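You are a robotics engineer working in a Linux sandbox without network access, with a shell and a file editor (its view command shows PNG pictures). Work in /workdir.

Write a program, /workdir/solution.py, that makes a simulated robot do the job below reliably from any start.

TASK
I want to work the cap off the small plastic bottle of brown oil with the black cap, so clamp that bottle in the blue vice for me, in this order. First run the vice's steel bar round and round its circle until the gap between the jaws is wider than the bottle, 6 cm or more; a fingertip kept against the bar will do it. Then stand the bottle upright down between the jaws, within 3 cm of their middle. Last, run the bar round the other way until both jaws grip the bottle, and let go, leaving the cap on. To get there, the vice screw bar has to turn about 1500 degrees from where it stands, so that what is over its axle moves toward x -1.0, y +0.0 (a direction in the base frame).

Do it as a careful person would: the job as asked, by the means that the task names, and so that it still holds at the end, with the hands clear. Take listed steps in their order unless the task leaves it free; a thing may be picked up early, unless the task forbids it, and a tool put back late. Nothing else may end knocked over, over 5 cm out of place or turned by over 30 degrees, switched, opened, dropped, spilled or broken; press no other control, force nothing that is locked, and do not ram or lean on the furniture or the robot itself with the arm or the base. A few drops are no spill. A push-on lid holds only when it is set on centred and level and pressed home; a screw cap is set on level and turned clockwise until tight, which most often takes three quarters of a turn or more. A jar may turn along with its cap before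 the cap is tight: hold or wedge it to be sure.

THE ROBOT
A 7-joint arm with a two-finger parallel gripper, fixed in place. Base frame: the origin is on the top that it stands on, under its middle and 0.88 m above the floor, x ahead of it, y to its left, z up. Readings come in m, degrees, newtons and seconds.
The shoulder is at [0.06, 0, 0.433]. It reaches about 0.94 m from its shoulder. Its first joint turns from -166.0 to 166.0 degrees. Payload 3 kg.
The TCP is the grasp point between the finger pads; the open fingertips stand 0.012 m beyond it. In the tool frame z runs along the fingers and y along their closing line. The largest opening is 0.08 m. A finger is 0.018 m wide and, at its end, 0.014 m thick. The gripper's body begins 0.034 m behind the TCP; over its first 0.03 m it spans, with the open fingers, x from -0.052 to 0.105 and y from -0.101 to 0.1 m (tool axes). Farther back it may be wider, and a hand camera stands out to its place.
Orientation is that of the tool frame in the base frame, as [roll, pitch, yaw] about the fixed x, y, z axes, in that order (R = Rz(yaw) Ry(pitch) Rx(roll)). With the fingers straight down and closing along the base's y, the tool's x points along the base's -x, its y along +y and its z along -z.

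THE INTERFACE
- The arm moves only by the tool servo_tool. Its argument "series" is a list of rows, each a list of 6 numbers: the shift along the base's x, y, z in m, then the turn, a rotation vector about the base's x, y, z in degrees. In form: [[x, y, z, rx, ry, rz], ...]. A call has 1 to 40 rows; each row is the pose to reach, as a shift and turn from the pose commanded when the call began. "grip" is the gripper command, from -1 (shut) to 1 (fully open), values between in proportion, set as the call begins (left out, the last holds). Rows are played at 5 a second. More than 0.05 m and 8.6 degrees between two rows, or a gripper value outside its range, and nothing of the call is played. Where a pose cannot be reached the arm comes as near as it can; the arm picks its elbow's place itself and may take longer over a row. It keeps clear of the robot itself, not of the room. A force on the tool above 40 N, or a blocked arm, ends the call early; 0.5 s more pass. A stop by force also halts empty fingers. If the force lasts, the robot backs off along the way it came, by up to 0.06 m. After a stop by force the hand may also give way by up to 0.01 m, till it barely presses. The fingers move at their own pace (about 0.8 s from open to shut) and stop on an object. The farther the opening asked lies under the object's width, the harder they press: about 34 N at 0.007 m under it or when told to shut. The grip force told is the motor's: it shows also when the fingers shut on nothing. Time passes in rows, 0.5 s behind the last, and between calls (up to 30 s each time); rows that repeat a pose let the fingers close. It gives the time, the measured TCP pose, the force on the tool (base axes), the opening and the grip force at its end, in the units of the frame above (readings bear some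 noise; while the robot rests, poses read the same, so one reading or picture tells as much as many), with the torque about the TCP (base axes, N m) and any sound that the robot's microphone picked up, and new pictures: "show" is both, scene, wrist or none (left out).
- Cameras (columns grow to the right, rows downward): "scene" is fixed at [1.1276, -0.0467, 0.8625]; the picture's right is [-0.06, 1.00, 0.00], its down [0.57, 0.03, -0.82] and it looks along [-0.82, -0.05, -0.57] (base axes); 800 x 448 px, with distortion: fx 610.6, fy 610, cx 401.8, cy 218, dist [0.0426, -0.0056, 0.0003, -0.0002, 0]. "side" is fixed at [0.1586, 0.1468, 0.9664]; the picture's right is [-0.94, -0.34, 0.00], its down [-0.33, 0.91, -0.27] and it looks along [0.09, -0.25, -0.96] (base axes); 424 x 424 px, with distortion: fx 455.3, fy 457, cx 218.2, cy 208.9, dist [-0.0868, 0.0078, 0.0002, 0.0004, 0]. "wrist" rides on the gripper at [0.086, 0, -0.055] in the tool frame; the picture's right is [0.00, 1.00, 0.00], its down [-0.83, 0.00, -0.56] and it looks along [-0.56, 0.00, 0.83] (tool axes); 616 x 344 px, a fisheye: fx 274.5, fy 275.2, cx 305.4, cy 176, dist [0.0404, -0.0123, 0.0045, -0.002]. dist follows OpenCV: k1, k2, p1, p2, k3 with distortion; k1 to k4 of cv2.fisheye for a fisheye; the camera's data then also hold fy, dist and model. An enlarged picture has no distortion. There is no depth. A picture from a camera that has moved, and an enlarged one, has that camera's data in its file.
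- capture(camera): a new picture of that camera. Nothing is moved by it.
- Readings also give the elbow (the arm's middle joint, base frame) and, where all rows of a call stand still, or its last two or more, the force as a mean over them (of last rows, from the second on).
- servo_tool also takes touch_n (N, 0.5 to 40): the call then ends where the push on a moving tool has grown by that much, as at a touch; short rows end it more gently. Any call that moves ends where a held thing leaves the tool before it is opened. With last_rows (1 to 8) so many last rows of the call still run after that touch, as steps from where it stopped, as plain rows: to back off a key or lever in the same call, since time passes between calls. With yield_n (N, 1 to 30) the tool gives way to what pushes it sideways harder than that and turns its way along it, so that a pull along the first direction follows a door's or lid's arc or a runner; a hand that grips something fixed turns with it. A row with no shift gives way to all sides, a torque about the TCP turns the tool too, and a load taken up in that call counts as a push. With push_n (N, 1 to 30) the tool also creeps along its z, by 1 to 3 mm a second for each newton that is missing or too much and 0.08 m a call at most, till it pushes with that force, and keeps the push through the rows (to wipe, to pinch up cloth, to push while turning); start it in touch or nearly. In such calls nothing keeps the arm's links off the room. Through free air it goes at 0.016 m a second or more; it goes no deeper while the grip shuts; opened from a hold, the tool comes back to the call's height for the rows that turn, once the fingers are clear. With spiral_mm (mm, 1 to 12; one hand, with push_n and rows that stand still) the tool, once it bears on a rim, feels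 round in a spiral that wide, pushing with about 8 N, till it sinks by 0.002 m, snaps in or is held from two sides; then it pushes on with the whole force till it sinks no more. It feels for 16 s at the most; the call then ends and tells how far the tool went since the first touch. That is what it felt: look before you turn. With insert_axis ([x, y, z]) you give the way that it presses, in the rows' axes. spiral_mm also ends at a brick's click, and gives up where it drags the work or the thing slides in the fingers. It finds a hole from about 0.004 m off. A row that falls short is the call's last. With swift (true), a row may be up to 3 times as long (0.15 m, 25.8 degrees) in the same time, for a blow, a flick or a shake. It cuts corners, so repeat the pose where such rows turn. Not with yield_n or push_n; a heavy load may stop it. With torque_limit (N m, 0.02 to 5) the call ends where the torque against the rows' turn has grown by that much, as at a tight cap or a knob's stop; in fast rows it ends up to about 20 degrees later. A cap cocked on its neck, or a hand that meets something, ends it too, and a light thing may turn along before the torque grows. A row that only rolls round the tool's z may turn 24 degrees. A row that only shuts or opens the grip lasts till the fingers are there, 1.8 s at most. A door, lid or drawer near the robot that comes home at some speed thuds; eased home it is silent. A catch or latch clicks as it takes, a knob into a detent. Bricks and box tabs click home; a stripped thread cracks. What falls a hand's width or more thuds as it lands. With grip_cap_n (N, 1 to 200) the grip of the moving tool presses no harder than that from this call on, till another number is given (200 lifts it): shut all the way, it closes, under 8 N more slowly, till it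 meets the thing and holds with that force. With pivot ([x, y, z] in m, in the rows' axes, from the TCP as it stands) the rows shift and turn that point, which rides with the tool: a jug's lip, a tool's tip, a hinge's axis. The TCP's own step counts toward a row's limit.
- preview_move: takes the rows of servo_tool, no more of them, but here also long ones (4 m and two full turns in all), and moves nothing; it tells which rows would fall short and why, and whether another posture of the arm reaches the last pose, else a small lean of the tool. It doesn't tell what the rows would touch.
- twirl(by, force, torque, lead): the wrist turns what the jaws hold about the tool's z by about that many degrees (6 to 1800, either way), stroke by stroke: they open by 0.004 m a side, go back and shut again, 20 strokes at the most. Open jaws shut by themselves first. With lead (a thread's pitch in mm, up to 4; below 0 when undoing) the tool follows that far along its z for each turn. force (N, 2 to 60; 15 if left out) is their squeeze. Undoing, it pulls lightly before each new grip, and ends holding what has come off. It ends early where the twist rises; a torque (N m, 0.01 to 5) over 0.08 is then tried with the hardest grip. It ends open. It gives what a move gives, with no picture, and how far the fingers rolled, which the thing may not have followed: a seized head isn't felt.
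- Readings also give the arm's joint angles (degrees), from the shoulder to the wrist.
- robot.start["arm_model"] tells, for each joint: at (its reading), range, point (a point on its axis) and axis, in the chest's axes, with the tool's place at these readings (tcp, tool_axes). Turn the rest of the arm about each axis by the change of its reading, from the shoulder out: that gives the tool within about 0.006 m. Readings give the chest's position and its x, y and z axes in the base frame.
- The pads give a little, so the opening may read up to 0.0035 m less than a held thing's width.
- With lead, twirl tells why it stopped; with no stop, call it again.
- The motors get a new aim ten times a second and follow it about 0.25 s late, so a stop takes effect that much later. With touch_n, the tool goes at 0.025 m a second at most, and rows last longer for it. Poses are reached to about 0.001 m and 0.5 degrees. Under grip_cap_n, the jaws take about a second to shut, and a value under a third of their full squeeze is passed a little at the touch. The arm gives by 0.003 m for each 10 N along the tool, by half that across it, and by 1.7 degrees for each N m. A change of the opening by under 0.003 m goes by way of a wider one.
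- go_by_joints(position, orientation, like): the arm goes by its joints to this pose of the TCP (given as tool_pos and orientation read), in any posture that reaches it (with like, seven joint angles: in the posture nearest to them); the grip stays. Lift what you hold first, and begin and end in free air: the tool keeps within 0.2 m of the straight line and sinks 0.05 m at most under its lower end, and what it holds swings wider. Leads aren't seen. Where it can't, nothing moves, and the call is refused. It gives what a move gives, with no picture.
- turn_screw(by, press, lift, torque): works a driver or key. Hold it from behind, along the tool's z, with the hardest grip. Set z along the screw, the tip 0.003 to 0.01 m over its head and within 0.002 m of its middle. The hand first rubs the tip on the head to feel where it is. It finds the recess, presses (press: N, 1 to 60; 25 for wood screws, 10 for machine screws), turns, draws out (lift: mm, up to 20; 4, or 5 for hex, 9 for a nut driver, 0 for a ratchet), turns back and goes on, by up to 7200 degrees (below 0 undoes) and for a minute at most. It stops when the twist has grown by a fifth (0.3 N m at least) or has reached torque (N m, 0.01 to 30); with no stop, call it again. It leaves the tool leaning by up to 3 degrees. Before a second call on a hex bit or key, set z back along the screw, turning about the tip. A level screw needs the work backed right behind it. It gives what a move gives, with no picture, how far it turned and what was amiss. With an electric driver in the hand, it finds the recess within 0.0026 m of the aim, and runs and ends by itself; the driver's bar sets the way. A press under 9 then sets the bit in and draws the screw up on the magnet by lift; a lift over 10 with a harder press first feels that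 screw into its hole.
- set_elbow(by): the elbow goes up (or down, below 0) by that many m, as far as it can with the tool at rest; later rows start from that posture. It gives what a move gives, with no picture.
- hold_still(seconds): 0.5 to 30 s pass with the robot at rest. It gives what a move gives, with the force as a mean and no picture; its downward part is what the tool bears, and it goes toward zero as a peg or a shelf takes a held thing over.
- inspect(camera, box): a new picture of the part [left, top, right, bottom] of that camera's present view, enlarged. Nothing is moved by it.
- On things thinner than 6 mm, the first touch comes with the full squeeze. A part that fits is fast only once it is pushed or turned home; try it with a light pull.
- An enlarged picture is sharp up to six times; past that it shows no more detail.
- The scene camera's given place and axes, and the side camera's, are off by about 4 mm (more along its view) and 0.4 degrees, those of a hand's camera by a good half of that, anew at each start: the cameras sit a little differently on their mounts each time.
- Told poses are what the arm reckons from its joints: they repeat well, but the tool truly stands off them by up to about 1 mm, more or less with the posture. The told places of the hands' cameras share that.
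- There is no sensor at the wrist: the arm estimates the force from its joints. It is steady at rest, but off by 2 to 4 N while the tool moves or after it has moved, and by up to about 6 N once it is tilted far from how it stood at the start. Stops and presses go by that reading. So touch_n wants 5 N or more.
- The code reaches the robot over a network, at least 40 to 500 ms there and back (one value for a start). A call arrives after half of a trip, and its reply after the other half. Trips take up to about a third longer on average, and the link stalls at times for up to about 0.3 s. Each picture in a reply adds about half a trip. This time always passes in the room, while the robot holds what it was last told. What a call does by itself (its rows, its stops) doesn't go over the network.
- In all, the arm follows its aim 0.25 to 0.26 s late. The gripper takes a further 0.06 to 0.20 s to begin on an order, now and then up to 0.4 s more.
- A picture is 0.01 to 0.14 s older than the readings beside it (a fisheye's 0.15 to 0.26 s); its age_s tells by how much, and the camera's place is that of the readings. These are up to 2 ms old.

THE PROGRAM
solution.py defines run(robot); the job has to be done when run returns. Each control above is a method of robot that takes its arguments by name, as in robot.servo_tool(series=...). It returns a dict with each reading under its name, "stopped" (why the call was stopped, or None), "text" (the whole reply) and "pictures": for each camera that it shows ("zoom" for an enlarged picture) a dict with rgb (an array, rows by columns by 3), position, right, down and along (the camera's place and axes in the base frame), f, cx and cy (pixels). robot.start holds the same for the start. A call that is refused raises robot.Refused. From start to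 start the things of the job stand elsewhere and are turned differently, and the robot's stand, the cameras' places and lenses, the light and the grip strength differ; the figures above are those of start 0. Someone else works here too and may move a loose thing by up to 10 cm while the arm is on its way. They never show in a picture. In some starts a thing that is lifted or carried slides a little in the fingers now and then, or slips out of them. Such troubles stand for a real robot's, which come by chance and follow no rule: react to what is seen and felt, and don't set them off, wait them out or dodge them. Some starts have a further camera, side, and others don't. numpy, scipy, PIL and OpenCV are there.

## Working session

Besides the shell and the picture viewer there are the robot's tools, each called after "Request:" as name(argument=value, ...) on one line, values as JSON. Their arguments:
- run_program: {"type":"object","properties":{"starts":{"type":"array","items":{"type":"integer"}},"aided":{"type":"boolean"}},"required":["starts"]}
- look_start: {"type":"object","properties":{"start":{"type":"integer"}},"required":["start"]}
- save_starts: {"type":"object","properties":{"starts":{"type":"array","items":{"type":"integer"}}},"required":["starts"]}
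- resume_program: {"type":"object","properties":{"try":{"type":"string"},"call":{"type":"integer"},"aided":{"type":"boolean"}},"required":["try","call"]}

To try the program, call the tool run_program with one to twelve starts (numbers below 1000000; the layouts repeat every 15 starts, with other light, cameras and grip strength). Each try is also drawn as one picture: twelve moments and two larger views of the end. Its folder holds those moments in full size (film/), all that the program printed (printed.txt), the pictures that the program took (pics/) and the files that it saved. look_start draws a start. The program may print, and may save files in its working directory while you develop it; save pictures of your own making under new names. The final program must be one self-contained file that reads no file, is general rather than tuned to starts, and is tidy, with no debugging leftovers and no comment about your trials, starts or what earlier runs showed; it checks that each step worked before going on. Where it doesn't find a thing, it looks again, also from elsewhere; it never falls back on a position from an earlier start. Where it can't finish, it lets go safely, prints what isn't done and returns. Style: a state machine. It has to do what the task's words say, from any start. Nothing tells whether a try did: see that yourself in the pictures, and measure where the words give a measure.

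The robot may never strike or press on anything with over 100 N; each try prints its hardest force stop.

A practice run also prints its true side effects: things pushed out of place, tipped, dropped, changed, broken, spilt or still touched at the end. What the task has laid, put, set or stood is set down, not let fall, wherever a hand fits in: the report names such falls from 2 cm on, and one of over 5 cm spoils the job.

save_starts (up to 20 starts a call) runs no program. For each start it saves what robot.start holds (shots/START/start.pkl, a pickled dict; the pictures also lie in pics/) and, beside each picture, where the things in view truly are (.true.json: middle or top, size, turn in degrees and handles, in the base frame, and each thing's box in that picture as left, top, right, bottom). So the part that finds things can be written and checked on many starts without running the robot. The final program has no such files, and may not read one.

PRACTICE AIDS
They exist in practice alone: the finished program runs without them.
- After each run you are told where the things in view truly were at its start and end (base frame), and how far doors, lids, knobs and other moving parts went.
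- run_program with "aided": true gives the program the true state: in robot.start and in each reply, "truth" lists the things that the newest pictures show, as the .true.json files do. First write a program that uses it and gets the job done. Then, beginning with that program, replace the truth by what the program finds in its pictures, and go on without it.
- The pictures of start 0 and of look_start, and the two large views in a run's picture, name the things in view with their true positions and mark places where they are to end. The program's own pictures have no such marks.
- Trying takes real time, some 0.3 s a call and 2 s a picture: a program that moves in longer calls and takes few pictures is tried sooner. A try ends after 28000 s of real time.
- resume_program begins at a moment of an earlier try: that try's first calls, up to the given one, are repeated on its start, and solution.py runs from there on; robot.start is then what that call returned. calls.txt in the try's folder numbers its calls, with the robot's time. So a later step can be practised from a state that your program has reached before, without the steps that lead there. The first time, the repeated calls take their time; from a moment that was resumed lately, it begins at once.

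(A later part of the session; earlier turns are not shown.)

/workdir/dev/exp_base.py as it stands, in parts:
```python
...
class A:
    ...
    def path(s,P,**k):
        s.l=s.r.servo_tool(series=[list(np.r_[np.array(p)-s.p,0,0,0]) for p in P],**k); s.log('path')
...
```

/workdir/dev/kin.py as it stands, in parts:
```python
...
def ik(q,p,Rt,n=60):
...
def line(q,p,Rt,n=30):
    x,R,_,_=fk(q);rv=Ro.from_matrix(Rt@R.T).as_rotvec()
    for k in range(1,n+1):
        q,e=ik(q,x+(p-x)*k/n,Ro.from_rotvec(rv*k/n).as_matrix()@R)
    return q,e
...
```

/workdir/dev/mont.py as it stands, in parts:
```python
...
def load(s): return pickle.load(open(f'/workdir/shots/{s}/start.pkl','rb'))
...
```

Request:
run_program(starts=[101,102,103,104,105,106,107,108,109,110,111,112])

```text
start 101: the program ran to its end; ended at 151 s after 72 calls; force stops 0; side effects: none; picture: runs/009_start101/film.png
truly, at the start (base frame, m): vice screw bar middle [0.45, -0.23, 0.046], turned to 2700.0 degrees (shut 0.0, open 200.0); linseed oil bottle middle [0.407, 0.075, 0.079], turned -102.0 degrees; vice jaw middle [0.45, -0.155, 0.07], slid to 0.045 (shut 0.0, open 0.08)
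truly, at the end (base frame, m): vice screw bar middle [0.45, -0.237, 0.046], turned to 3081.2 degrees (shut 0.0, open 200.0); linseed oil bottle middle [0.448, -0.138, 0.141], turned -105.0 degrees; vice jaw middle [0.45, -0.162, 0.07], slid to 0.0514 (shut 0.0, open 0.08); lid middle [0.448, -0.138, 0.216], turned -105.0 degrees; pasteboard care card middle [0.45, 0.155, 0.0], turned 4.0 degrees
truly, parts that move: vice screw bar turns from 0 (shut) to 200 (open) degrees: 2700 at the start, 2700 to 4271.5 on the way, 3081.2 at the end; vice jaw slides from 0 (shut) to 80 (open) mm: 45 at the start, 45 to 71.2 on the way, 51.4 at the end; wax drawer slides from 0 (shut) to 330 (open) mm: 0 at the start, 0 to 0 on the way, 0 at the end; bench scale tare button slides from 0 (shut) to 2 (open) mm: -0 at the start, -0 to -0 on the way, -0 at the end; dial turns from 0 (shut) to 355 (open) degrees: 0 at the start, 0 to 0 on the way, 0 at the end; ink pad lid turns from 0 (shut) to 180 (open) degrees: 180 at the start, 180 to 180 on the way, 180 at the end
The jaws stand 7.5 cm apart.
Done: the bottle stands clamped, cap on, with the jaws 5.5 cm apart.
find_vice check_gap open_vice check_gap find_bottle grasp_bottle carry_bottle stand_bottle check_standing close_vice check_clamp

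start 102: the program ran to its end; ended at 171 s after 71 calls; force stops 0; side effects: none; picture: runs/009_start102/film.png
truly, at the start (base frame, m): vice screw bar middle [0.4, -0.23, 0.046], turned to 2700.0 degrees (shut 0.0, open 200.0); linseed oil bottle middle [0.379, 0.09, 0.079], turned -101.0 degrees; vice jaw middle [0.4, -0.155, 0.07], slid to 0.045 (shut 0.0, open 0.08)
truly, at the end (base frame, m): vice screw bar middle [0.4, -0.237, 0.046], turned to 3080.6 degrees (shut 0.0, open 200.0); linseed oil bottle middle [0.398, -0.138, 0.141], turned -105.0 degrees; vice jaw middle [0.4, -0.162, 0.07], slid to 0.0513 (shut 0.0, open 0.08); lid middle [0.398, -0.138, 0.216], turned -105.0 degrees; pasteboard care card middle [0.4, 0.155, 0.0], turned 4.0 degrees
truly, parts that move: vice screw bar turns from 0 (shut) to 200 (open) degrees: 2700 at the start, 2700 to 4303.9 on the way, 3080.6 at the end; vice jaw slides from 0 (shut) to 80 (open) mm: 45 at the start, 45 to 71.7 on the way, 51.3 at the end; wax drawer slides from 0 (shut) to 330 (open) mm: 0 at the start, 0 to 0 on the way, 0 at the end; bench scale tare button slides from 0 (shut) to 2 (open) mm: -0 at the start, -0 to -0 on the way, -0 at the end; dial turns from 0 (shut) to 355 (open) degrees: 0 at the start, 0 to 0 on the way, 0 at the end; ink pad lid turns from 0 (shut) to 180 (open) degrees: 180 at the start, 180 to 180 on the way, 180 at the end
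The jaws stand 7.6 cm apart.
Done: the bottle stands clamped, cap on, with the jaws 5.5 cm apart.
find_vice check_gap open_vice check_gap find_bottle grasp_bottle carry_bottle stand_bottle check_standing close_vice check_clamp

start 103: the program ran to its end; ended at 180 s after 87 calls; force stops 0; side effects: none; picture: runs/009_start103/film.png
truly, at the start (base frame, m): vice screw bar middle [0.4, -0.23, 0.046], turned to 2700.0 degrees (shut 0.0, open 200.0); linseed oil bottle middle [0.373, 0.088, 0.079], turned 177.0 degrees; vice jaw middle [0.4, -0.155, 0.07], slid to 0.045 (shut 0.0, open 0.08); lid middle [0.373, 0.088, 0.154], turned 177.0 degrees
truly, at the end (base frame, m): vice screw bar middle [0.4, -0.237, 0.046], turned to 3081.0 degrees (shut 0.0, open 200.0); linseed oil bottle middle [0.399, -0.138, 0.141], turned 165.0 degrees; vice jaw middle [0.4, -0.162, 0.07], slid to 0.0514 (shut 0.0, open 0.08); lid middle [0.399, -0.138, 0.216], turned 165.0 degrees; pasteboard care card middle [0.4, 0.155, 0.0], turned 4.0 degrees
truly, parts that move: vice screw bar turns from 0 (shut) to 200 (open) degrees: 2700 at the start, 2700 to 4279.1 on the way, 3081 at the end; vice jaw slides from 0 (shut) to 80 (open) mm: 45 at the start, 45 to 71.3 on the way, 51.4 at the end; wax drawer slides from 0 (shut) to 330 (open) mm: 0 at the start, 0 to 0 on the way, 0 at the end; bench scale tare button slides from 0 (shut) to 2 (open) mm: -0 at the start, -0 to -0 on the way, -0 at the end; dial turns from 0 (shut) to 355 (open) degrees: 0 at the start, 0 to 0 on the way, 0 at the end; ink pad lid turns from 0 (shut) to 180 (open) degrees: 180 at the start, 180 to 180 on the way, 180 at the end
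The jaws stand 7.6 cm apart.
Done: the bottle stands clamped, cap on, with the jaws 5.6 cm apart.
find_vice check_gap open_vice check_gap find_bottle grasp_bottle carry_bottle stand_bottle check_standing close_vice check_clamp

start 104: the program ran to its end; ended at 164 s after 96 calls; force stops 0; side effects: none; picture: runs/009_start104/film.png
truly, at the start (base frame, m): vice screw bar middle [0.4, -0.23, 0.046], turned to 2700.0 degrees (shut 0.0, open 200.0); linseed oil bottle middle [0.359, 0.049, 0.079], turned 88.0 degrees; vice jaw middle [0.4, -0.155, 0.07], slid to 0.045 (shut 0.0, open 0.08); lid middle [0.359, 0.049, 0.154], turned 88.0 degrees
truly, at the end (base frame, m): vice screw bar middle [0.4, -0.237, 0.046], turned to 3080.2 degrees (shut 0.0, open 200.0); linseed oil bottle middle [0.4, -0.138, 0.141], turned 75.0 degrees; vice jaw middle [0.4, -0.162, 0.07], slid to 0.0513 (shut 0.0, open 0.08); lid middle [0.4, -0.138, 0.216], turned 75.0 degrees; pasteboard care card middle [0.4, 0.155, 0.0], turned 4.0 degrees
truly, parts that move: vice screw bar turns from 0 (shut) to 200 (open) degrees: 2700 at the start, 2700 to 4243.8 on the way, 3080.2 at the end; vice jaw slides from 0 (shut) to 80 (open) mm: 45 at the start, 45 to 70.7 on the way, 51.3 at the end; wax drawer slides from 0 (shut) to 330 (open) mm: 0 at the start, 0 to 0 on the way, 0 at the end; bench scale tare button slides from 0 (shut) to 2 (open) mm: -0 at the start, -0 to -0 on the way, -0 at the end; dial turns from 0 (shut) to 355 (open) degrees: 0 at the start, 0 to 0 on the way, 0 at the end; ink pad lid turns from 0 (shut) to 180 (open) degrees: 180 at the start, 180 to 180 on the way, 180 at the end
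The jaws stand 7.6 cm apart.
Done: the bottle stands clamped, cap on, with the jaws 5.6 cm apart.
find_vice check_gap open_vice check_gap find_bottle grasp_bottle carry_bottle stand_bottle check_standing close_vice check_clamp

start 105: the program ran to its end; ended at 159 s after 84 calls; force stops 0; side effects: none; picture: runs/009_start105/film.png
truly, at the start (base frame, m): vice screw bar middle [0.35, -0.23, 0.046], turned to 2700.0 degrees (shut 0.0, open 200.0); linseed oil bottle middle [0.317, 0.087, 0.079], turned -82.0 degrees; vice jaw middle [0.35, -0.155, 0.07], slid to 0.045 (shut 0.0, open 0.08); lid middle [0.317, 0.087, 0.154], turned -82.0 degrees; ink pad middle [0.415, 0.274, 0.007], turned 0.0 degrees; rubber stamp middle [0.3, 0.28, 0.039], turned 0.0 degrees; pasteboard care card middle [0.35, 0.155, 0.0], turned 4.0 degrees; dial middle [0.3, 0.38, 0.048], turned to 0.0 degrees (shut 0.0, open 355.0); ink pad lid middle [0.415, 0.347, 0.003], turned to 180.0 degrees (shut 0.0, open 180.0); offcut tin middle [0.42, 0.43, 0.035], turned 0.0 degrees; soak timer middle [0.3, 0.38, 0.017], turned 0.0 degrees; bench scale tare button middle [0.205, 0.184, 0.019], slid to -0.0 (shut 0.0, open 0.002); ash offcut middle [0.419, 0.43, 0.01], turned 3.0 degrees; ash offcut middle [0.424, 0.451, 0.01], turned 2.0 degrees; felt buffing wheel middle [0.401, 0.6, 0.135], turned to 0.0 degrees (shut 0.0, open 360.0); bench scale middle [0.15, 0.27, 0.009], turned 0.0 degrees
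truly, at the end (base frame, m): vice screw bar middle [0.35, -0.237, 0.046], turned to 3080.3 degrees (shut 0.0, open 200.0); linseed oil bottle middle [0.348, -0.138, 0.141], turned -75.0 degrees; vice jaw middle [0.35, -0.162, 0.07], slid to 0.0513 (shut 0.0, open 0.08); lid middle [0.348, -0.138, 0.216], turned -75.0 degrees; pasteboard care card middle [0.35, 0.155, 0.0], turned 4.0 degrees
truly, parts that move: vice screw bar turns from 0 (shut) to 200 (open) degrees: 2700 at the start, 2700 to 4288.8 on the way, 3080.3 at the end; vice jaw slides from 0 (shut) to 80 (open) mm: 45 at the start, 45 to 71.5 on the way, 51.3 at the end; dial turns from 0 (shut) to 355 (open) degrees: 0 at the start, 0 to 0 on the way, 0 at the end; ink pad lid turns from 0 (shut) to 180 (open) degrees: 180 at the start, 180 to 180 on the way, 180 at the end; bench scale tare button slides from 0 (shut) to 2 (open) mm: -0 at the start, -0 to -0 on the way, -0 at the end; felt buffing wheel turns from 0 (shut) to 360 (open) degrees: 0 at the start, 0 to 0 on the way, 0 at the end; wax drawer slides from 0 (shut) to 330 (open) mm: 0 at the start, 0 to 0 on the way, 0 at the end
The jaws stand 7.5 cm apart.
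Done: the bottle stands clamped, cap on, with the jaws 5.5 cm apart.
find_vice check_gap open_vice check_gap find_bottle grasp_bottle carry_bottle stand_bottle check_standing close_vice check_clamp

start 106: the program ran to its end; ended at 166 s after 89 calls; force stops 0; side effects: none; picture: runs/009_start106/film.png
truly, at the start (base frame, m): vice screw bar middle [0.35, -0.23, 0.046], turned to 2700.0 degrees (shut 0.0, open 200.0); linseed oil bottle middle [0.336, 0.038, 0.079], turned -4.0 degrees; vice jaw middle [0.35, -0.155, 0.07], slid to 0.045 (shut 0.0, open 0.08); lid middle [0.336, 0.038, 0.154], turned -4.0 degrees
truly, at the end (base frame, m): vice screw bar middle [0.35, -0.237, 0.046], turned to 3080.7 degrees (shut 0.0, open 200.0); linseed oil bottle middle [0.348, -0.138, 0.141], turned -15.0 degrees; vice jaw middle [0.35, -0.162, 0.07], slid to 0.0513 (shut 0.0, open 0.08); lid middle [0.348, -0.138, 0.216], turned -15.0 degrees; pasteboard care card middle [0.35, 0.155, 0.0], turned 4.0 degrees
truly, parts that move: vice screw bar turns from 0 (shut) to 200 (open) degrees: 2700 at the start, 2700 to 4273.2 on the way, 3080.7 at the end; vice jaw slides from 0 (shut) to 80 (open) mm: 45 at the start, 45 to 71.2 on the way, 51.3 at the end; wax drawer slides from 0 (shut) to 330 (open) mm: 0 at the start, 0 to 0 on the way, 0 at the end; bench scale tare button slides from 0 (shut) to 2 (open) mm: -0 at the start, -0 to -0 on the way, -0 at the end; dial turns from 0 (shut) to 355 (open) degrees: 0 at the start, 0 to 0 on the way, 0 at the end; ink pad lid turns from 0 (shut) to 180 (open) degrees: 180 at the start, 180 to 180 on the way, 180 at the end
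The jaws stand 7.5 cm apart.
Done: the bottle stands clamped, cap on, with the jaws 5.5 cm apart.
find_vice check_gap open_vice check_gap find_bottle grasp_bottle carry_bottle stand_bottle check_standing close_vice check_clamp

start 107: the program ran to its end; ended at 150 s after 81 calls; force stops 0; side effects: none; picture: runs/009_start107/film.png
truly, at the start (base frame, m): vice screw bar middle [0.45, -0.23, 0.046], turned to 2700.0 degrees (shut 0.0, open 200.0); linseed oil bottle middle [0.407, 0.093, 0.079], turned -7.0 degrees; vice jaw middle [0.45, -0.155, 0.07], slid to 0.045 (shut 0.0, open 0.08); lid middle [0.407, 0.093, 0.154], turned -7.0 degrees; bench scale tare button middle [0.305, 0.184, 0.019], slid to -0.0 (shut 0.0, open 0.002); rubber stamp middle [0.4, 0.28, 0.039], turned 0.0 degrees; pasteboard care card middle [0.45, 0.155, 0.0], turned 4.0 degrees; dial middle [0.4, 0.38, 0.048], turned to 0.0 degrees (shut 0.0, open 355.0); bench scale middle [0.25, 0.27, 0.009], turned 0.0 degrees; ink pad middle [0.515, 0.274, 0.007], turned 0.0 degrees
truly, at the end (base frame, m): vice screw bar middle [0.45, -0.237, 0.046], turned to 3080.7 degrees (shut 0.0, open 200.0); linseed oil bottle middle [0.448, -0.138, 0.141], turned -15.0 degrees; vice jaw middle [0.45, -0.162, 0.07], slid to 0.0513 (shut 0.0, open 0.08); lid middle [0.448, -0.138, 0.216], turned -15.0 degrees; pasteboard care card middle [0.45, 0.155, 0.0], turned 4.0 degrees
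truly, parts that move: vice screw bar turns from 0 (shut) to 200 (open) degrees: 2700 at the start, 2700 to 4258.8 on the way, 3080.7 at the end; vice jaw slides from 0 (shut) to 80 (open) mm: 45 at the start, 45 to 71 on the way, 51.3 at the end; bench scale tare button slides from 0 (shut) to 2 (open) mm: -0 at the start, -0 to -0 on the way, -0 at the end; dial turns from 0 (shut) to 355 (open) degrees: 0 at the start, 0 to 0 on the way, 0 at the end; wax drawer slides from 0 (shut) to 330 (open) mm: 0 at the start, 0 to 0 on the way, 0 at the end; ink pad lid turns from 0 (shut) to 180 (open) degrees: 180 at the start, 180 to 180 on the way, 180 at the end
The jaws stand 7.6 cm apart.
Done: the bottle stands clamped, cap on, with the jaws 5.6 cm apart.
find_vice check_gap open_vice check_gap find_bottle grasp_bottle carry_bottle stand_bottle check_standing close_vice check_clamp

start 108: the program ran to its end; ended at 166 s after 87 calls; force stops 0; side effects: none; picture: runs/009_start108/film.png
truly, at the start (base frame, m): vice screw bar middle [0.4, -0.23, 0.046], turned to 2700.0 degrees (shut 0.0, open 200.0); linseed oil bottle middle [0.38, 0.038, 0.079], turned 178.0 degrees; vice jaw middle [0.4, -0.155, 0.07], slid to 0.045 (shut 0.0, open 0.08); lid middle [0.38, 0.038, 0.154], turned 178.0 degrees
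truly, at the end (base frame, m): vice screw bar middle [0.4, -0.237, 0.046], turned to 3080.3 degrees (shut 0.0, open 200.0); linseed oil bottle middle [0.4, -0.138, 0.141], turned 165.0 degrees; vice jaw middle [0.4, -0.162, 0.07], slid to 0.0513 (shut 0.0, open 0.08); lid middle [0.4, -0.138, 0.216], turned 165.0 degrees; pasteboard care card middle [0.4, 0.155, 0.0], turned 4.0 degrees
truly, parts that move: vice screw bar turns from 0 (shut) to 200 (open) degrees: 2700 at the start, 2700 to 4294 on the way, 3080.3 at the end; vice jaw slides from 0 (shut) to 80 (open) mm: 45 at the start, 45 to 71.6 on the way, 51.3 at the end; wax drawer slides from 0 (shut) to 330 (open) mm: 0 at the start, 0 to 0 on the way, 0 at the end; bench scale tare button slides from 0 (shut) to 2 (open) mm: -0 at the start, -0 to -0 on the way, -0 at the end; dial turns from 0 (shut) to 355 (open) degrees: 0 at the start, 0 to 0 on the way, 0 at the end; ink pad lid turns from 0 (shut) to 180 (open) degrees: 180 at the start, 180 to 180 on the way, 180 at the end
The jaws stand 7.5 cm apart.
Done: the bottle stands clamped, cap on, with the jaws 5.5 cm apart.
find_vice check_gap open_vice check_gap find_bottle grasp_bottle carry_bottle stand_bottle check_standing close_vice check_clamp

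start 109: the program ran to its end; ended at 160 s after 75 calls; force stops 0; side effects: none; picture: runs/009_start109/film.png
truly, at the start (base frame, m): vice screw bar middle [0.4, -0.23, 0.046], turned to 2700.0 degrees (shut 0.0, open 200.0); linseed oil bottle middle [0.358, 0.067, 0.079], turned 81.0 degrees; vice jaw middle [0.4, -0.155, 0.07], slid to 0.045 (shut 0.0, open 0.08)
truly, at the end (base frame, m): vice screw bar middle [0.4, -0.237, 0.046], turned to 3080.4 degrees (shut 0.0, open 200.0); linseed oil bottle middle [0.398, -0.138, 0.141], turned 75.0 degrees; vice jaw middle [0.4, -0.162, 0.07], slid to 0.0513 (shut 0.0, open 0.08); lid middle [0.398, -0.138, 0.216], turned 75.0 degrees; pasteboard care card middle [0.4, 0.155, 0.0], turned 4.0 degrees
truly, parts that move: vice screw bar turns from 0 (shut) to 200 (open) degrees: 2700 at the start, 2700 to 4271.2 on the way, 3080.4 at the end; vice jaw slides from 0 (shut) to 80 (open) mm: 45 at the start, 45 to 71.2 on the way, 51.3 at the end; wax drawer slides from 0 (shut) to 330 (open) mm: 0 at the start, 0 to 0 on the way, 0 at the end; bench scale tare button slides from 0 (shut) to 2 (open) mm: -0 at the start, -0 to -0 on the way, -0 at the end; dial turns from 0 (shut) to 355 (open) degrees: 0 at the start, 0 to 0 on the way, 0 at the end; ink pad lid turns from 0 (shut) to 180 (open) degrees: 180 at the start, 180 to 180 on the way, 180 at the end
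The jaws stand 7.5 cm apart.
Done: the bottle stands clamped, cap on, with the jaws 5.5 cm apart.
find_vice check_gap open_vice check_gap find_bottle grasp_bottle carry_bottle stand_bottle check_standing close_vice check_clamp

start 110: the program ran to its end; ended at 146 s after 75 calls; force stops 0; side effects: none; picture: runs/009_start110/film.png
truly, at the start (base frame, m): vice screw bar middle [0.4, -0.23, 0.046], turned to 2700.0 degrees (shut 0.0, open 200.0); linseed oil bottle middle [0.379, 0.054, 0.079], turned 10.0 degrees; vice jaw middle [0.4, -0.155, 0.07], slid to 0.045 (shut 0.0, open 0.08); lid middle [0.379, 0.054, 0.154], turned 10.0 degrees
truly, at the end (base frame, m): vice screw bar middle [0.4, -0.237, 0.046], turned to 3080.9 degrees (shut 0.0, open 200.0); linseed oil bottle middle [0.4, -0.138, 0.141], turned 15.0 degrees; vice jaw middle [0.4, -0.162, 0.07], slid to 0.0513 (shut 0.0, open 0.08); lid middle [0.4, -0.138, 0.216], turned 15.0 degrees; pasteboard care card middle [0.4, 0.155, 0.0], turned 4.0 degrees
truly, parts that move: vice screw bar turns from 0 (shut) to 200 (open) degrees: 2700 at the start, 2700 to 4254.1 on the way, 3080.9 at the end; vice jaw slides from 0 (shut) to 80 (open) mm: 45 at the start, 45 to 70.9 on the way, 51.3 at the end; wax drawer slides from 0 (shut) to 330 (open) mm: 0 at the start, 0 to 0 on the way, 0 at the end; bench scale tare button slides from 0 (shut) to 2 (open) mm: -0 at the start, -0 to -0 on the way, -0 at the end; dial turns from 0 (shut) to 355 (open) degrees: 0 at the start, 0 to 0 on the way, 0 at the end; ink pad lid turns from 0 (shut) to 180 (open) degrees: 180 at the start, 180 to 180 on the way, 180 at the end
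The jaws stand 7.6 cm apart.
Done: the bottle stands clamped, cap on, with the jaws 5.6 cm apart.
find_vice check_gap open_vice check_gap find_bottle grasp_bottle carry_bottle stand_bottle check_standing close_vice check_clamp

start 111: the program ran to its end; ended at 160 s after 72 calls; force stops 0; side effects: none; picture: runs/009_start111/film.png
truly, at the start (base frame, m): vice screw bar middle [0.45, -0.23, 0.046], turned to 2700.0 degrees (shut 0.0, open 200.0); linseed oil bottle middle [0.422, 0.045, 0.079], turned -168.0 degrees; vice jaw middle [0.45, -0.155, 0.07], slid to 0.045 (shut 0.0, open 0.08); lid middle [0.422, 0.045, 0.154], turned -168.0 degrees; pasteboard care card middle [0.45, 0.155, 0.0], turned 4.0 degrees; rubber stamp middle [0.4, 0.28, 0.039], turned 0.0 degrees; ink pad middle [0.515, 0.274, 0.007], turned 0.0 degrees; bench scale tare button middle [0.305, 0.184, 0.019], slid to -0.0 (shut 0.0, open 0.002); dial middle [0.4, 0.38, 0.048], turned to 0.0 degrees (shut 0.0, open 355.0)
truly, at the end (base frame, m): vice screw bar middle [0.45, -0.237, 0.046], turned to 3080.1 degrees (shut 0.0, open 200.0); linseed oil bottle middle [0.451, -0.138, 0.141], turned -165.0 degrees; vice jaw middle [0.45, -0.162, 0.07], slid to 0.0513 (shut 0.0, open 0.08); lid middle [0.451, -0.138, 0.216], turned -165.0 degrees; pasteboard care card middle [0.45, 0.155, 0.0], turned 4.0 degrees
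truly, parts that move: vice screw bar turns from 0 (shut) to 200 (open) degrees: 2700 at the start, 2700 to 4266 on the way, 3080.1 at the end; vice jaw slides from 0 (shut) to 80 (open) mm: 45 at the start, 45 to 71.1 on the way, 51.3 at the end; bench scale tare button slides from 0 (shut) to 2 (open) mm: -0 at the start, -0 to -0 on the way, -0 at the end; dial turns from 0 (shut) to 355 (open) degrees: 0 at the start, 0 to 0 on the way, 0 at the end; wax drawer slides from 0 (shut) to 330 (open) mm: 0 at the start, 0 to 0 on the way, 0 at the end; ink pad lid turns from 0 (shut) to 180 (open) degrees: 180 at the start, 180 to 180 on the way, 180 at the end
The jaws stand 7.6 cm apart.
Done: the bottle stands clamped, cap on, with the jaws 5.5 cm apart.
find_vice check_gap open_vice check_gap find_bottle grasp_bottle carry_bottle stand_bottle check_standing close_vice check_clamp

start 112: the program ran to its end; ended at 152 s after 81 calls; force stops 0; side effects: none; picture: runs/009_start112/film.png
truly, at the start (base frame, m): vice screw bar middle [0.35, -0.23, 0.046], turned to 2700.0 degrees (shut 0.0, open 200.0); linseed oil bottle middle [0.329, 0.073, 0.079], turned 174.0 degrees; vice jaw middle [0.35, -0.155, 0.07], slid to 0.045 (shut 0.0, open 0.08)
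truly, at the end (base frame, m): vice screw bar middle [0.35, -0.236, 0.046], turned to 3080.0 degrees (shut 0.0, open 200.0); linseed oil bottle middle [0.348, -0.138, 0.141], turned 165.0 degrees; vice jaw middle [0.35, -0.162, 0.07], slid to 0.0513 (shut 0.0, open 0.08); lid middle [0.348, -0.138, 0.216], turned 165.0 degrees; pasteboard care card middle [0.35, 0.155, 0.0], turned 4.0 degrees
truly, parts that move: vice screw bar turns from 0 (shut) to 200 (open) degrees: 2700 at the start, 2700 to 4269.6 on the way, 3080 at the end; vice jaw slides from 0 (shut) to 80 (open) mm: 45 at the start, 45 to 71.2 on the way, 51.3 at the end; wax drawer slides from 0 (shut) to 330 (open) mm: 0 at the start, 0 to 0 on the way, 0 at the end; bench scale tare button slides from 0 (shut) to 2 (open) mm: -0 at the start, -0 to -0 on the way, -0 at the end; dial turns from 0 (shut) to 355 (open) degrees: 0 at the start, 0 to 0 on the way, 0 at the end; ink pad lid turns from 0 (shut) to 180 (open) degrees: 180 at the start, 180 to 180 on the way, 180 at the end
The jaws stand 7.6 cm apart.
Done: the bottle stands clamped, cap on, with the jaws 5.5 cm apart.
find_vice check_gap open_vice check_gap find_bottle grasp_bottle carry_bottle stand_bottle check_standing close_vice check_clamp
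```

```bash
cd /workdir && cp solution.py dev/v2_debug.py && cat dev/kin.py dev/mont.py && python - <<'E'
import pickle
s=pickle.load(open('shots/0/start.pkl','rb'))
m=s['arm_model']
print([ (j['range']) for j in m['joints']] if 'joints' in m else m)
E
for d in runs/009_*; do sed -n '/== grasp_bottle/,/== check_standing/p' $d/log.txt | grep -E "measure_cap" | awk '{print $5,$6}' | tr '\n' ' ' | sed 's/(np.float64([0-9.]*),//g'; grep "touch_n': 6" $d/log.txt | cut -c1-70; done
```

```text
import pickle,numpy as np
from scipy.spatial.transform import Rotation as Ro
d=pickle.load(open('/workdir/shots/0/start.pkl','rb')); M=d['arm_model']; C=np.array(d['chest position'])
def fk(q):
    R=np.eye(3);t=np.zeros(3);P=[];A=[]
    for i in range(7):
        p=np.array(M['point'][i]);a=np.array(M['axis'][i]);a=a/np.linalg.norm(a)
        P.append(R@p+t+C);A.append(R@a)
        Ri=Ro.from_rotvec(a*np.radians(q[i]-M['at'][i])).as_matrix()
        t=t+R@(p-Ri@p);R=R@Ri
    return R@np.array(M['tcp'])+t+C,R@np.array(M['tool_axes']).T,np.array(P),np.array(A)
lim=np.array(M['range'])
def ik(q,p,Rt,n=60):
    q=np.array(q,float)
    for _ in range(n):
        x,R,P,A=fk(q)
        e=np.r_[p-x,Ro.from_matrix(Rt@R.T).as_rotvec()]
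        if np.linalg.norm(e)<1e-5:break
        J=np.vstack([np.cross(A,x-P).T,A.T])
        dq=J.T@np.linalg.solve(J@J.T+1e-4*np.eye(6),e)
        q=np.clip(q+np.degrees(dq)*min(1,0.3/np.abs(dq).max()),lim[:,0],lim[:,1])
    return q,np.linalg.norm(e)
def line(q,p,Rt,n=30):
    x,R,_,_=fk(q);rv=Ro.from_matrix(Rt@R.T).as_rotvec()
    for k in range(1,n+1):
        q,e=ik(q,x+(p-x)*k/n,Ro.from_rotvec(rv*k/n).as_matrix()@R)
    return q,e
if __name__=='__main__':
    np.set_printoptions(precision=2,suppress=True)
    for name,Rc in (('camup',np.array([[0,0,1],[1,0,0],[0,1,0]]).T),('cam-x',np.array([[-1,0,0],[0,0,1],[0,1,0]]).T)):
      for s in (0,1,10,11):
        q0=pickle.load(open(f'/workdir/shots/{s}/start.pkl','rb'))['joint angles']
        for x in (.35,.45):
            q,e=line(q0,np.array([x,-.33,.25]),Rc)
            q,e=line(q,np.array([x+.055,-.25,.046]),Rc)
            Q=[]
            for a in np.radians(np.arange(0,360,15)):
                q,e=ik(q,np.array([x+.055*np.cos(a),-.25,.046+.055*np.sin(a)]),Rc);Q.append(q)
            print(name,s,x,np.min(Q,0).round(),np.max(Q,0).round(),round(e,4))
import pickle,cv2,numpy as np,sys
def load(s): return pickle.load(open(f'/workdir/shots/{s}/start.pkl','rb'))
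def mont(ims,cols):
    h,w=ims[0].shape[:2]
    while len(ims)%cols: ims.append(np.zeros_like(ims[0]))
    return np.vstack([np.hstack(ims[i:i+cols]) for i in range(0,len(ims),cols)])
if __name__=='__main__':
    cv2.imwrite('dev/m_scene.png',mont([load(s)['pictures']['scene']['rgb'][:,:,::-1] for s in (1,2,4,7,11,14)],2))
    cv2.imwrite('dev/m_wrist.png',mont([load(s)['pictures']['wrist']['rgb'][:,:,::-1] for s in (1,2,4,5,6,9,11,14,19)],3))
{'at': [-59.16, -33.23, -0.34, 149.84, -0.16, 63.46, -59.31], 'range': [[-164.0, 164.0], [-99.0, 99.0], [-164.0, 164.0], [6.0, 174.0], [-164.0, 164.0], [-33.0, 179.0], [-209.0, 119.0]], 'point': [[0.06, 0.0, 0.0], [0.06, 0.0, 0.0], [-0.0288, 0.1487, 0.2644], [0.0062, 0.0892, 0.3096], [0.1998, -0.2381, 0.2114], [0.1998, -0.2381, 0.2114], [0.2446, -0.3137, 0.1043]], 'axis': [[0.0, 0.0, 1.0], [0.8586, 0.5127, 0.0], [-0.281, 0.4705, 0.8365], [0.8611, 0.5084, 0.0033], [0.4558, -0.7692, -0.4479], [0.8605, 0.5094, 0.0008], [0.0001, 0.0014, -1.0]], 'slides': [False, False, False, False, False, False, False], 'tcp': [0.2446, -0.3136, 0.0043], 'tool_axes': [[-1.0, 0.0011, -0.0001], [0.0011, 1.0, 0.0014], [0.0001, 0.0014, -1.0]]}
0.1547]  0.3047]  -0.1493 0.3043] -0.1492 0.3043]   40 servo {'touch_n': 6} t79.9 [0.4462, -0.1484, 0.2134] F[-1.0, -1.3
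0.1611]  0.3109]  -0.1524 0.3102] -0.1524 0.3103]   41 servo {'touch_n': 6} t92.8 [0.3989, -0.1487, 0.2137] F[-0.8, -2.5
0.1558]  0.3056]  -0.1523 0.306 -0.1522 0.306   40 servo {'touch_n': 6} t85.2 [0.4001, -0.1482, 0.2128] F[1.1, 2.8, 
0.1628]  0.3135]  -0.1449 0.3124] -0.1448 0.3124]   40 servo {'touch_n': 6} t73.1 [0.3993, -0.1481, 0.2126] F[-0.3, -0.9
0.159 ] 0.3108]  -0.1414 0.3105] -0.1413 0.3106]   43 servo {'touch_n': 6} t78.5 [0.3482, -0.1478, 0.2122] F[-1.6, -0.3
0.1644]  0.3132]  -0.1441 0.3144] -0.144 0.3144]   40 servo {'touch_n': 6} t76.4 [0.3483, -0.1476, 0.2138] F[2.8, -1.6,
0.1583]  0.3074]  -0.149 0.3073] -0.1489 0.3073]   40 servo {'touch_n': 6} t74.1 [0.4485, -0.1484, 0.2138] F[-0.3, 1.7,
0.1588]  0.3083]  -0.149 0.3088] -0.149 0.3088]   41 servo {'touch_n': 6} t79.2 [0.4015, -0.1478, 0.213] F[-1.3, 0.0, 
0.159 ] 0.31 ] -0.1544 0.3094] -0.1544 0.3094]   40 servo {'touch_n': 6} t82.8 [0.4, -0.1485, 0.2127] F[-1.2, 0.6, 1.
0.1577]  0.3089]  -0.152 0.3081] -0.1519 0.3082]   40 servo {'touch_n': 6} t75.2 [0.3992, -0.1477, 0.213] F[0.0, -1.3, 
0.1557]  0.3055]  -0.1486 0.3062] -0.1486 0.3062]   40 servo {'touch_n': 6} t84.6 [0.4484, -0.1488, 0.2129] F[-0.4, 0.4,
0.1579]  0.3083]  -0.1484 0.3086] -0.1483 0.3084]   40 servo {'touch_n': 6} t75.5 [0.348, -0.1466, 0.2124] F[1.9, 0.8, -
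```

```bash
cd /workdir && python - <<'E'
import sys; sys.path.insert(0,'dev')
from PIL import Image
import numpy as np
d='runs/006_start3/pics/'
ims=[Image.open(d+n).convert('RGB') for n in ('037_wrist.png','042_wrist.png','048_wrist.png','051_wrist.png')]
W=Image.new('RGB',(1232,688))
for i,im in enumerate(ims): W.paste(im,((i%2)*616,(i//2)*344))
W.save('dev/m.png')
E
```

```text
(no output)
```

View /workdir/dev/m.png

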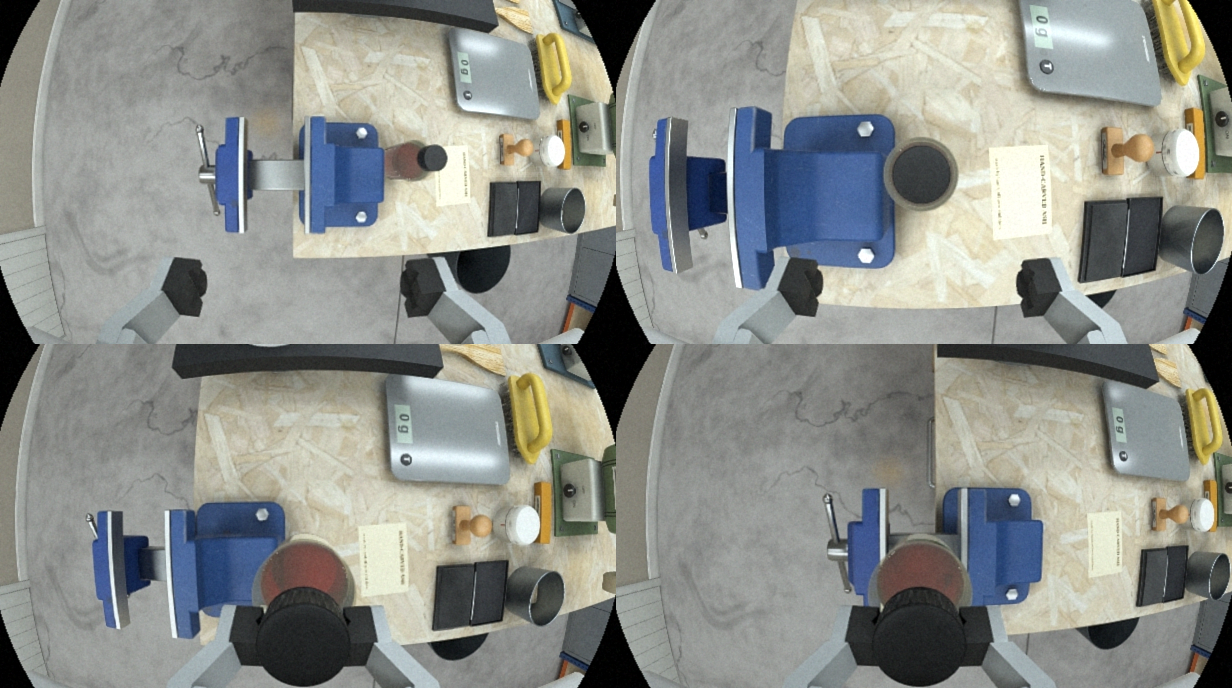

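```bash
cd /workdir && cat > dev/t6.py <<'E'
import sys; sys.path.insert(0,'dev')
from kin import *
np.set_printoptions(precision=3,suppress=True,linewidth=200)
def turn(a,d): return Ro.from_rotvec(np.radians(d)*np.array(a,float)).as_matrix()
L=turn([0,1,0],34)@np.diag([-1.,1,-1])
q0=[-15,0,0,130,0,80,-10]
print('leaning reach')
for x in (.2,.22,.25,.28,.55,.6):
    out=[]
    for y in (-.05,.05,.19):
        for z,dx in ((.31,.04),(.151,0),(.301,0)):
            q,e=line(q0,np.array([x+dx,y,z]),L); out.append(f"{e:.3f}/{q[3]:.0f}/{q[1]:.0f}")
    print(x,out)
print('crank')
F=np.column_stack([[0,0,1],[1,0,0],[0,1,0]])
for x in (.25,.3,.35,.45,.5,.55):
  for y in (-.2,-.26,-.31):
    q,e=line([-60,30,0,115,25,80,20],np.array([x,y-.1,.31]),turn([1,0,0],-40)@F)
    q,e=line(q,np.array([x,y,.103]),F); Q=[];E=[]
    for a in np.radians(np.arange(90,450,15)):
        q,e=ik(q,np.array([x+.057*np.cos(a),y,.046+.057*np.sin(a)]),F);Q.append(q);E.append(e)
    print(x,y,np.max(Q,0).round(),round(max(E),4))
E
python dev/t6.py; grep -h "q\[" runs/009_start101/log.txt | sed -E 's/.*q\[(-?[0-9]+), (-?[0-9]+),.*/\2/' | sort -n | tail -3
```

```text
leaning reach
0.2 ['0.000/168/-33', '0.051/174/-0', '0.020/174/-42', '0.000/168/-34', '0.051/174/-0', '0.014/174/-43', '0.000/159/-24', '0.000/166/7', '0.000/165/-30']
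0.22 ['0.000/165/-29', '0.000/173/2', '0.000/172/-37', '0.000/165/-29', '0.000/173/2', '0.000/172/-37', '0.000/156/-20', '0.000/163/8', '0.000/162/-26']
0.25 ['0.000/160/-23', '0.000/168/4', '0.000/167/-30', '0.000/160/-23', '0.000/168/4', '0.000/167/-30', '0.000/152/-15', '0.000/159/11', '0.000/158/-21']
0.28 ['0.000/155/-17', '0.000/163/7', '0.000/162/-23', '0.000/155/-17', '0.000/163/7', '0.000/162/-24', '0.000/147/-10', '0.000/155/13', '0.000/154/-16']
0.55 ['0.000/99/26', '0.000/110/35', '0.000/109/20', '0.000/99/26', '0.000/110/36', '0.000/109/20', '0.000/92/31', '0.000/104/40', '0.000/103/25']
0.6 ['0.000/84/35', '0.000/98/42', '0.000/97/28', '0.000/84/35', '0.000/98/42', '0.000/97/28', '0.000/76/40', '0.000/91/47', '0.000/90/33']
crank
0.25 -0.2 [-65.  72.   5. 119.  27.  98.   9.] 0.0
0.25 -0.26 [-67.  76.   4. 107.  25. 106.  11.] 0.0
0.25 -0.31 [-69.  81.   3.  96.  24. 112.  13.] 0.0
0.3 -0.2 [-62.  74.   7. 115.  31.  99.  12.] 0.0
0.3 -0.26 [-65.  78.   6. 103.  28. 107.  15.] 0.0
0.3 -0.31 [-66.  84.   6.  92.  27. 114.  17.] 0.0
0.35 -0.2 [-60.  76.   9. 110.  34. 100.  17.] 0.0
0.35 -0.26 [-62.  81.   8.  99.  31. 108.  19.] 0.0
0.35 -0.31 [-64.  88.   8.  87.  30. 116.  23.] 0.0
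0.45 -0.2 [-55.  83.  13.  99.  38. 103.  26.] 0.0
0.45 -0.26 [-57.  92.  13.  87.  36. 113.  31.] 0.0
0.45 -0.31 [-54.  99.  10.  73.  76. 146.  72.] 0.3313
0.5 -0.2 [-52.  90.  15.  91.  40. 107.  32.] 0.0
0.5 -0.26 [-48.  99.  13.  78.  82. 141.  79.] 0.2962
0.5 -0.31 [-55.  99.  50.  63.  52. 138.  51.] 0.3608
0.55 -0.2 [-44.  99.  16.  82.  48. 115.  42.] 0.0874
0.55 -0.26 [-45.  99.  49.  68.  65. 136.  66.] 0.3724
0.55 -0.31 [-54.  99.  53.  49.  37. 134.  55.] 0.3297
89
90
91
```

```bash
cd /workdir && cat > dev/t6.py <<'E'
import sys; sys.path.insert(0,'dev')
from kin import *
np.set_printoptions(precision=3,suppress=True,linewidth=200)
def turn(a,d): return Ro.from_rotvec(np.radians(d)*np.array(a,float)).as_matrix()
F0=np.column_stack([[0,0,1],[1,0,0],[0,1,0]])
for dip,yaw in ((0,0),(8,0),(10,0),(0,8),(0,-8)):
 F=turn([0,0,1],yaw)@turn([1,0,0],-dip)@F0
 for x in (.45,.5,.55):
  for y in (-.26,):
    q,e=line([-60,30,0,115,25,80,20],np.array([x,y-.1,.31]),turn([1,0,0],-40)@F0)
    q,e=line(q,np.array([x,y,.103]),F); Q=[];E=[]
    for a in np.radians(np.arange(90,450,15)):
        q,e=ik(q,np.array([x+.057*np.cos(a),y,.046+.057*np.sin(a)]),F);Q.append(q);E.append(e)
    print(dip,yaw,x,y,np.max(Q,0).round(),round(max(E),4))
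E
python dev/t6.py
```

```text
0 0 0.45 -0.26 [-57.  92.  13.  87.  36. 113.  31.] 0.0
0 0 0.5 -0.26 [-48.  99.  13.  78.  82. 141.  79.] 0.2962
0 0 0.55 -0.26 [-45.  99.  49.  68.  65. 136.  66.] 0.3724
8 0 0.45 -0.26 [-56.  83.  11.  93.  35. 103.  28.] 0.0
8 0 0.5 -0.26 [-53.  92.  14.  85.  36. 108.  35.] 0.0
8 0 0.55 -0.26 [-44.  99.  43.  76.  67. 134.  67.] 0.3272
10 0 0.45 -0.26 [-55.  81.  11.  95.  35. 101.  27.] 0.0
10 0 0.5 -0.26 [-52.  89.  13.  87.  36. 105.  34.] 0.0
10 0 0.55 -0.26 [-44.  99.  42.  77.  66. 134.  68.] 0.2985
0 8 0.45 -0.26 [-52.  99.  12.  81.  35. 125.  33.] 0.0543
0 8 0.5 -0.26 [-47.  99.  47.  71.  67. 145.  65.] 0.3761
0 8 0.55 -0.26 [-48.  99.  51.  57.  46. 137.  53.] 0.314
0 -8 0.45 -0.26 [-59.  87.  12.  92.  42. 106.  29.] 0.0
0 -8 0.5 -0.26 [-56.  94.  15.  85.  44. 109.  36.] 0.0
0 -8 0.55 -0.26 [-46.  99.  14.  77.  83. 131.  79.] 0.3243
```

View /workdir/runs/009_start101/film.png

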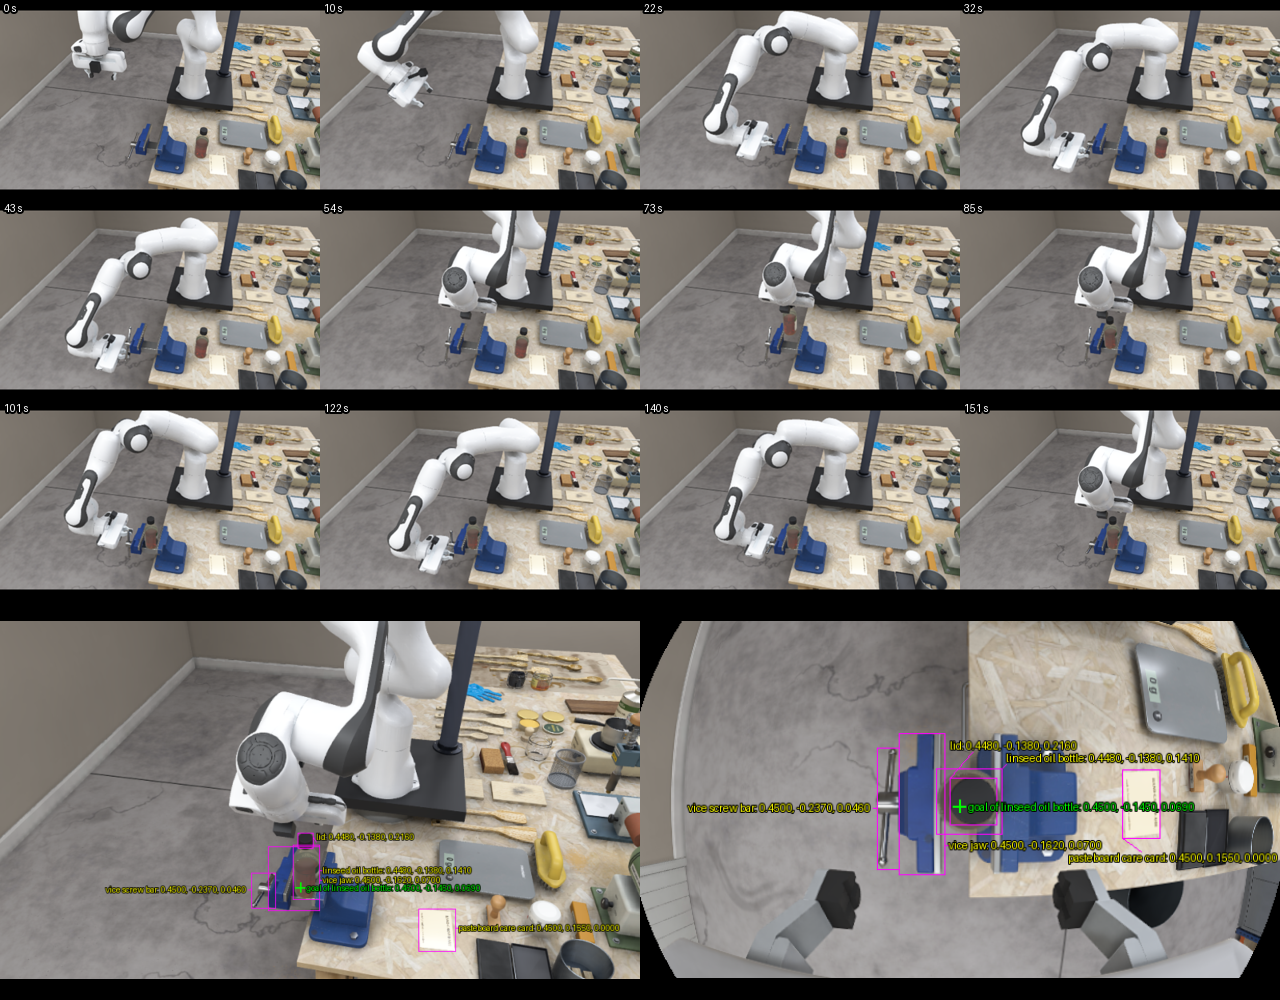

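```bash
cd /workdir && sed -n '/== grasp_bottle/,/== close_vice/p' runs/008_start13/log.txt | sed -E "s/\('ew bar[^)]*\), //; s/ q\[[^]]*\]//" | cut -c1-170; cat dev/cam.py | head -30; sed -n 40,60p runs/008_start13/calls.txt | cut -c1-100; ls runs/008_start13/pics | grep png | tr '\n' ' '
```

```text
== grasp_bottle
  31 servo {'touch_n': 8} t66.8 [0.3756, 0.0884, 0.1512] F[0.6, -0.1, -1.1] M[0.18, -0.15, 0.2] w0.08 g0.1 
  32 capture wrist [('bottle', [0.373, 0.088, 0.079], 0), ('lid', [0.373, 0.088, 0.154], 0)]
    measure_cap -> [0.3775 0.0883 0.1564] (np.float64(1.0), 1.0)
  33 servo {'grip': -1} t68.7 [0.3757, 0.0882, 0.1513] F[0.4, -0.8, -1.1] M[0.22, -0.11, 0.22] w0.0297 g41.8 
== carry_bottle
  34 servo  t71.3 [0.3754, 0.0887, 0.3006] F[0.1, -1.7, -2.9] M[0.16, -0.07, 0.22] w0.0295 g41.0 
  35 capture wrist [('bottle', [0.372, 0.088, 0.228], 0), ('lid', [0.373, 0.088, 0.303], 0)]
    measure_cap -> [0.377  0.0882 0.3062] (np.float64(0.9), 1.0)
  36 servo  t75.0 [0.4044, -0.1485, 0.301] F[0.0, -1.1, -2.5] M[0.23, -0.06, 0.28] w0.0295 g40.7 
  37 capture wrist [('bottle', [0.401, -0.148, 0.229], 0), ('lid', [0.402, -0.149, 0.303], 0)]
    measure_cap -> [ 0.4059 -0.1487  0.3069] (np.float64(0.98), 1.0)
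== stand_bottle
  38 capture wrist [('bottle', [0.401, -0.148, 0.229], 0), ('lid', [0.402, -0.148, 0.303], 0)]
    measure_cap -> [ 0.4059 -0.1486  0.3069] (np.float64(0.97), 1.0)
  39 servo  t77.0 [0.4029, -0.1478, 0.3013] F[1.1, 0.4, -2.4] M[0.16, -0.05, 0.34] w0.0295 g41.5 
  40 servo {'touch_n': 6} t82.6 [0.4023, -0.1477, 0.2133] F[0.7, -0.4, -0.3] M[0.16, 0.08, 0.17] w0.0295 g41.2 ['stopped in row 24: the force on the tool changed by as mu
  41 servo {'grip': 1} t84.1 [0.4022, -0.1476, 0.213] F[1.5, -1.4, -0.9] M[0.24, 0.11, 0.15] w0.08 g0.0 
  42 servo  t85.9 [0.4419, -0.1473, 0.272] F[1.1, 0.4, -1.7] M[0.08, -0.06, 0.27] w0.08 g0.0 
== check_standing
  43 servo  t87.2 [0.4416, -0.1474, 0.3091] F[1.0, -0.6, -0.7] M[0.15, 0.01, 0.17] w0.08 g0.1 
  44 go_by  t88.3 [0.4447, -0.1482, 0.3103] F[1.2, 0.2, -1.5] M[0.07, 0.17, 0.19] w0.08 g0.0 
  45 servo  t89.5 [0.4446, -0.1482, 0.3102] F[0.7, -0.3, -1.4] M[0.1, 0.11, 0.17] w0.08 g0.0 
  46 capture wrist [('bottle', [0.399, -0.155, 0.141], 0), ('lid', [0.399, -0.155, 0.216], 0)]
    measure_vice -> Vice(origin=array([ 0.4043, -0.1098,  0.    ]), yaw=-90.05777046403321, gap=0.07551435406698567) (np.float64(0.1393), 0.82)
    measure_bar -> 128.0 (np.float32(0.57), np.float32(0.01))
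    measure_cap -> [ 0.4032 -0.1554  0.2196] (np.float64(1.0), 1.0)
== close_vice
import json,cv2,numpy as np
def loadpic(path):
    c=json.load(open(path.replace('.png','.json'))); c['rgb']=cv2.imread(path)[:,:,::-1].copy(); return c
def axes(c): return np.array([c['right'],c['down'],c['along']],float)
def project(c,P):
    P=np.asarray(P,float); v=(P-np.array(c['position']))@axes(c).T
    x,y,z=v[...,0],v[...,1],v[...,2]; k=c.get('dist')
    if c.get('model')=='fisheye':
        r=np.hypot(x,y)+1e-12; t=np.arctan2(r,z); s=t*(1+k[0]*t**2+k[1]*t**4+k[2]*t**6+k[3]*t**8)/r
        a,b=x*s,y*s
    else:
        a,b=x/z,y/z
        if k is not None:
            r2=a*a+b*b; s=1+k[0]*r2+k[1]*r2**2+k[4]*r2**3
            a,b=a*s+2*k[2]*a*b+k[3]*(r2+2*a*a), b*s+k[2]*(r2+2*b*b)+2*k[3]*a*b
    return np.stack([c['f']*a+c['cx'],c.get('fy',c['f'])*b+c['cy']],-1)
def ray(c,uv):
    K=np.array([[c['f'],0,c['cx']],[0,c.get('fy',c['f']),c['cy']],[0,0,1.]]); uv=np.array(uv,float).reshape(-1,1,2)
    if c.get('model')=='fisheye': n=cv2.fisheye.undistortPoints(uv,K,np.array(c['dist'],float))
    else: n=cv2.undistortPoints(uv,K,np.array(c.get('dist',[0]*5),float))
    d=np.c_[n.reshape(-1,2),np.ones(len(n))]@axes(c); return (d/np.linalg.norm(d,axis=1,keepdims=True)).squeeze()
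def tri(obs):
    A=np.zeros((3,3));b=np.zeros(3)
    for c,uv in obs:
        d=ray(c,uv);M=np.eye(3)-np.outer(d,d);A+=M;b+=M@np.array(c['position'])
    return np.linalg.solve(A,b)
def onplane(c,uv,ax,val):
    d=ray(c,uv);p=np.array(c['position']);return p+d*(val-p[ax])/d[ax]
def ortho(c,o,u,v,ur,vr,res):
    U,V=np.meshgrid(np.arange(ur[0],ur[1],res),np.arange(vr[0],vr[1],res))
40 82.6 s servo_tool
41 84.1 s servo_tool
42 85.9 s servo_tool
43 87.2 s servo_tool
44 88.3 s go_by_joints
45 89.5 s servo_tool
46 89.8 s capture
47 92.7 s go_by_joints
48 93.8 s servo_tool
49 96.0 s servo_tool
50 97.5 s servo_tool
51 100.0 s servo_tool
52 105.4 s servo_tool
53 110.8 s servo_tool
54 116.1 s servo_tool
55 118.7 s servo_tool
56 124.4 s servo_tool
57 125.8 s servo_tool
58 127.1 s servo_tool
59 128.5 s servo_tool
60 129.8 s servo_tool
000_scene.png 000_side.png 000_wrist.png 003_wrist.png 007_wrist.png 033_wrist.png 036_wrist.png 037_scene.png 040_wrist.png 043_wrist.png 046_wrist.png 049_wrist.png 050_wrist.png 060_wrist.png 117_wrist.png 
```

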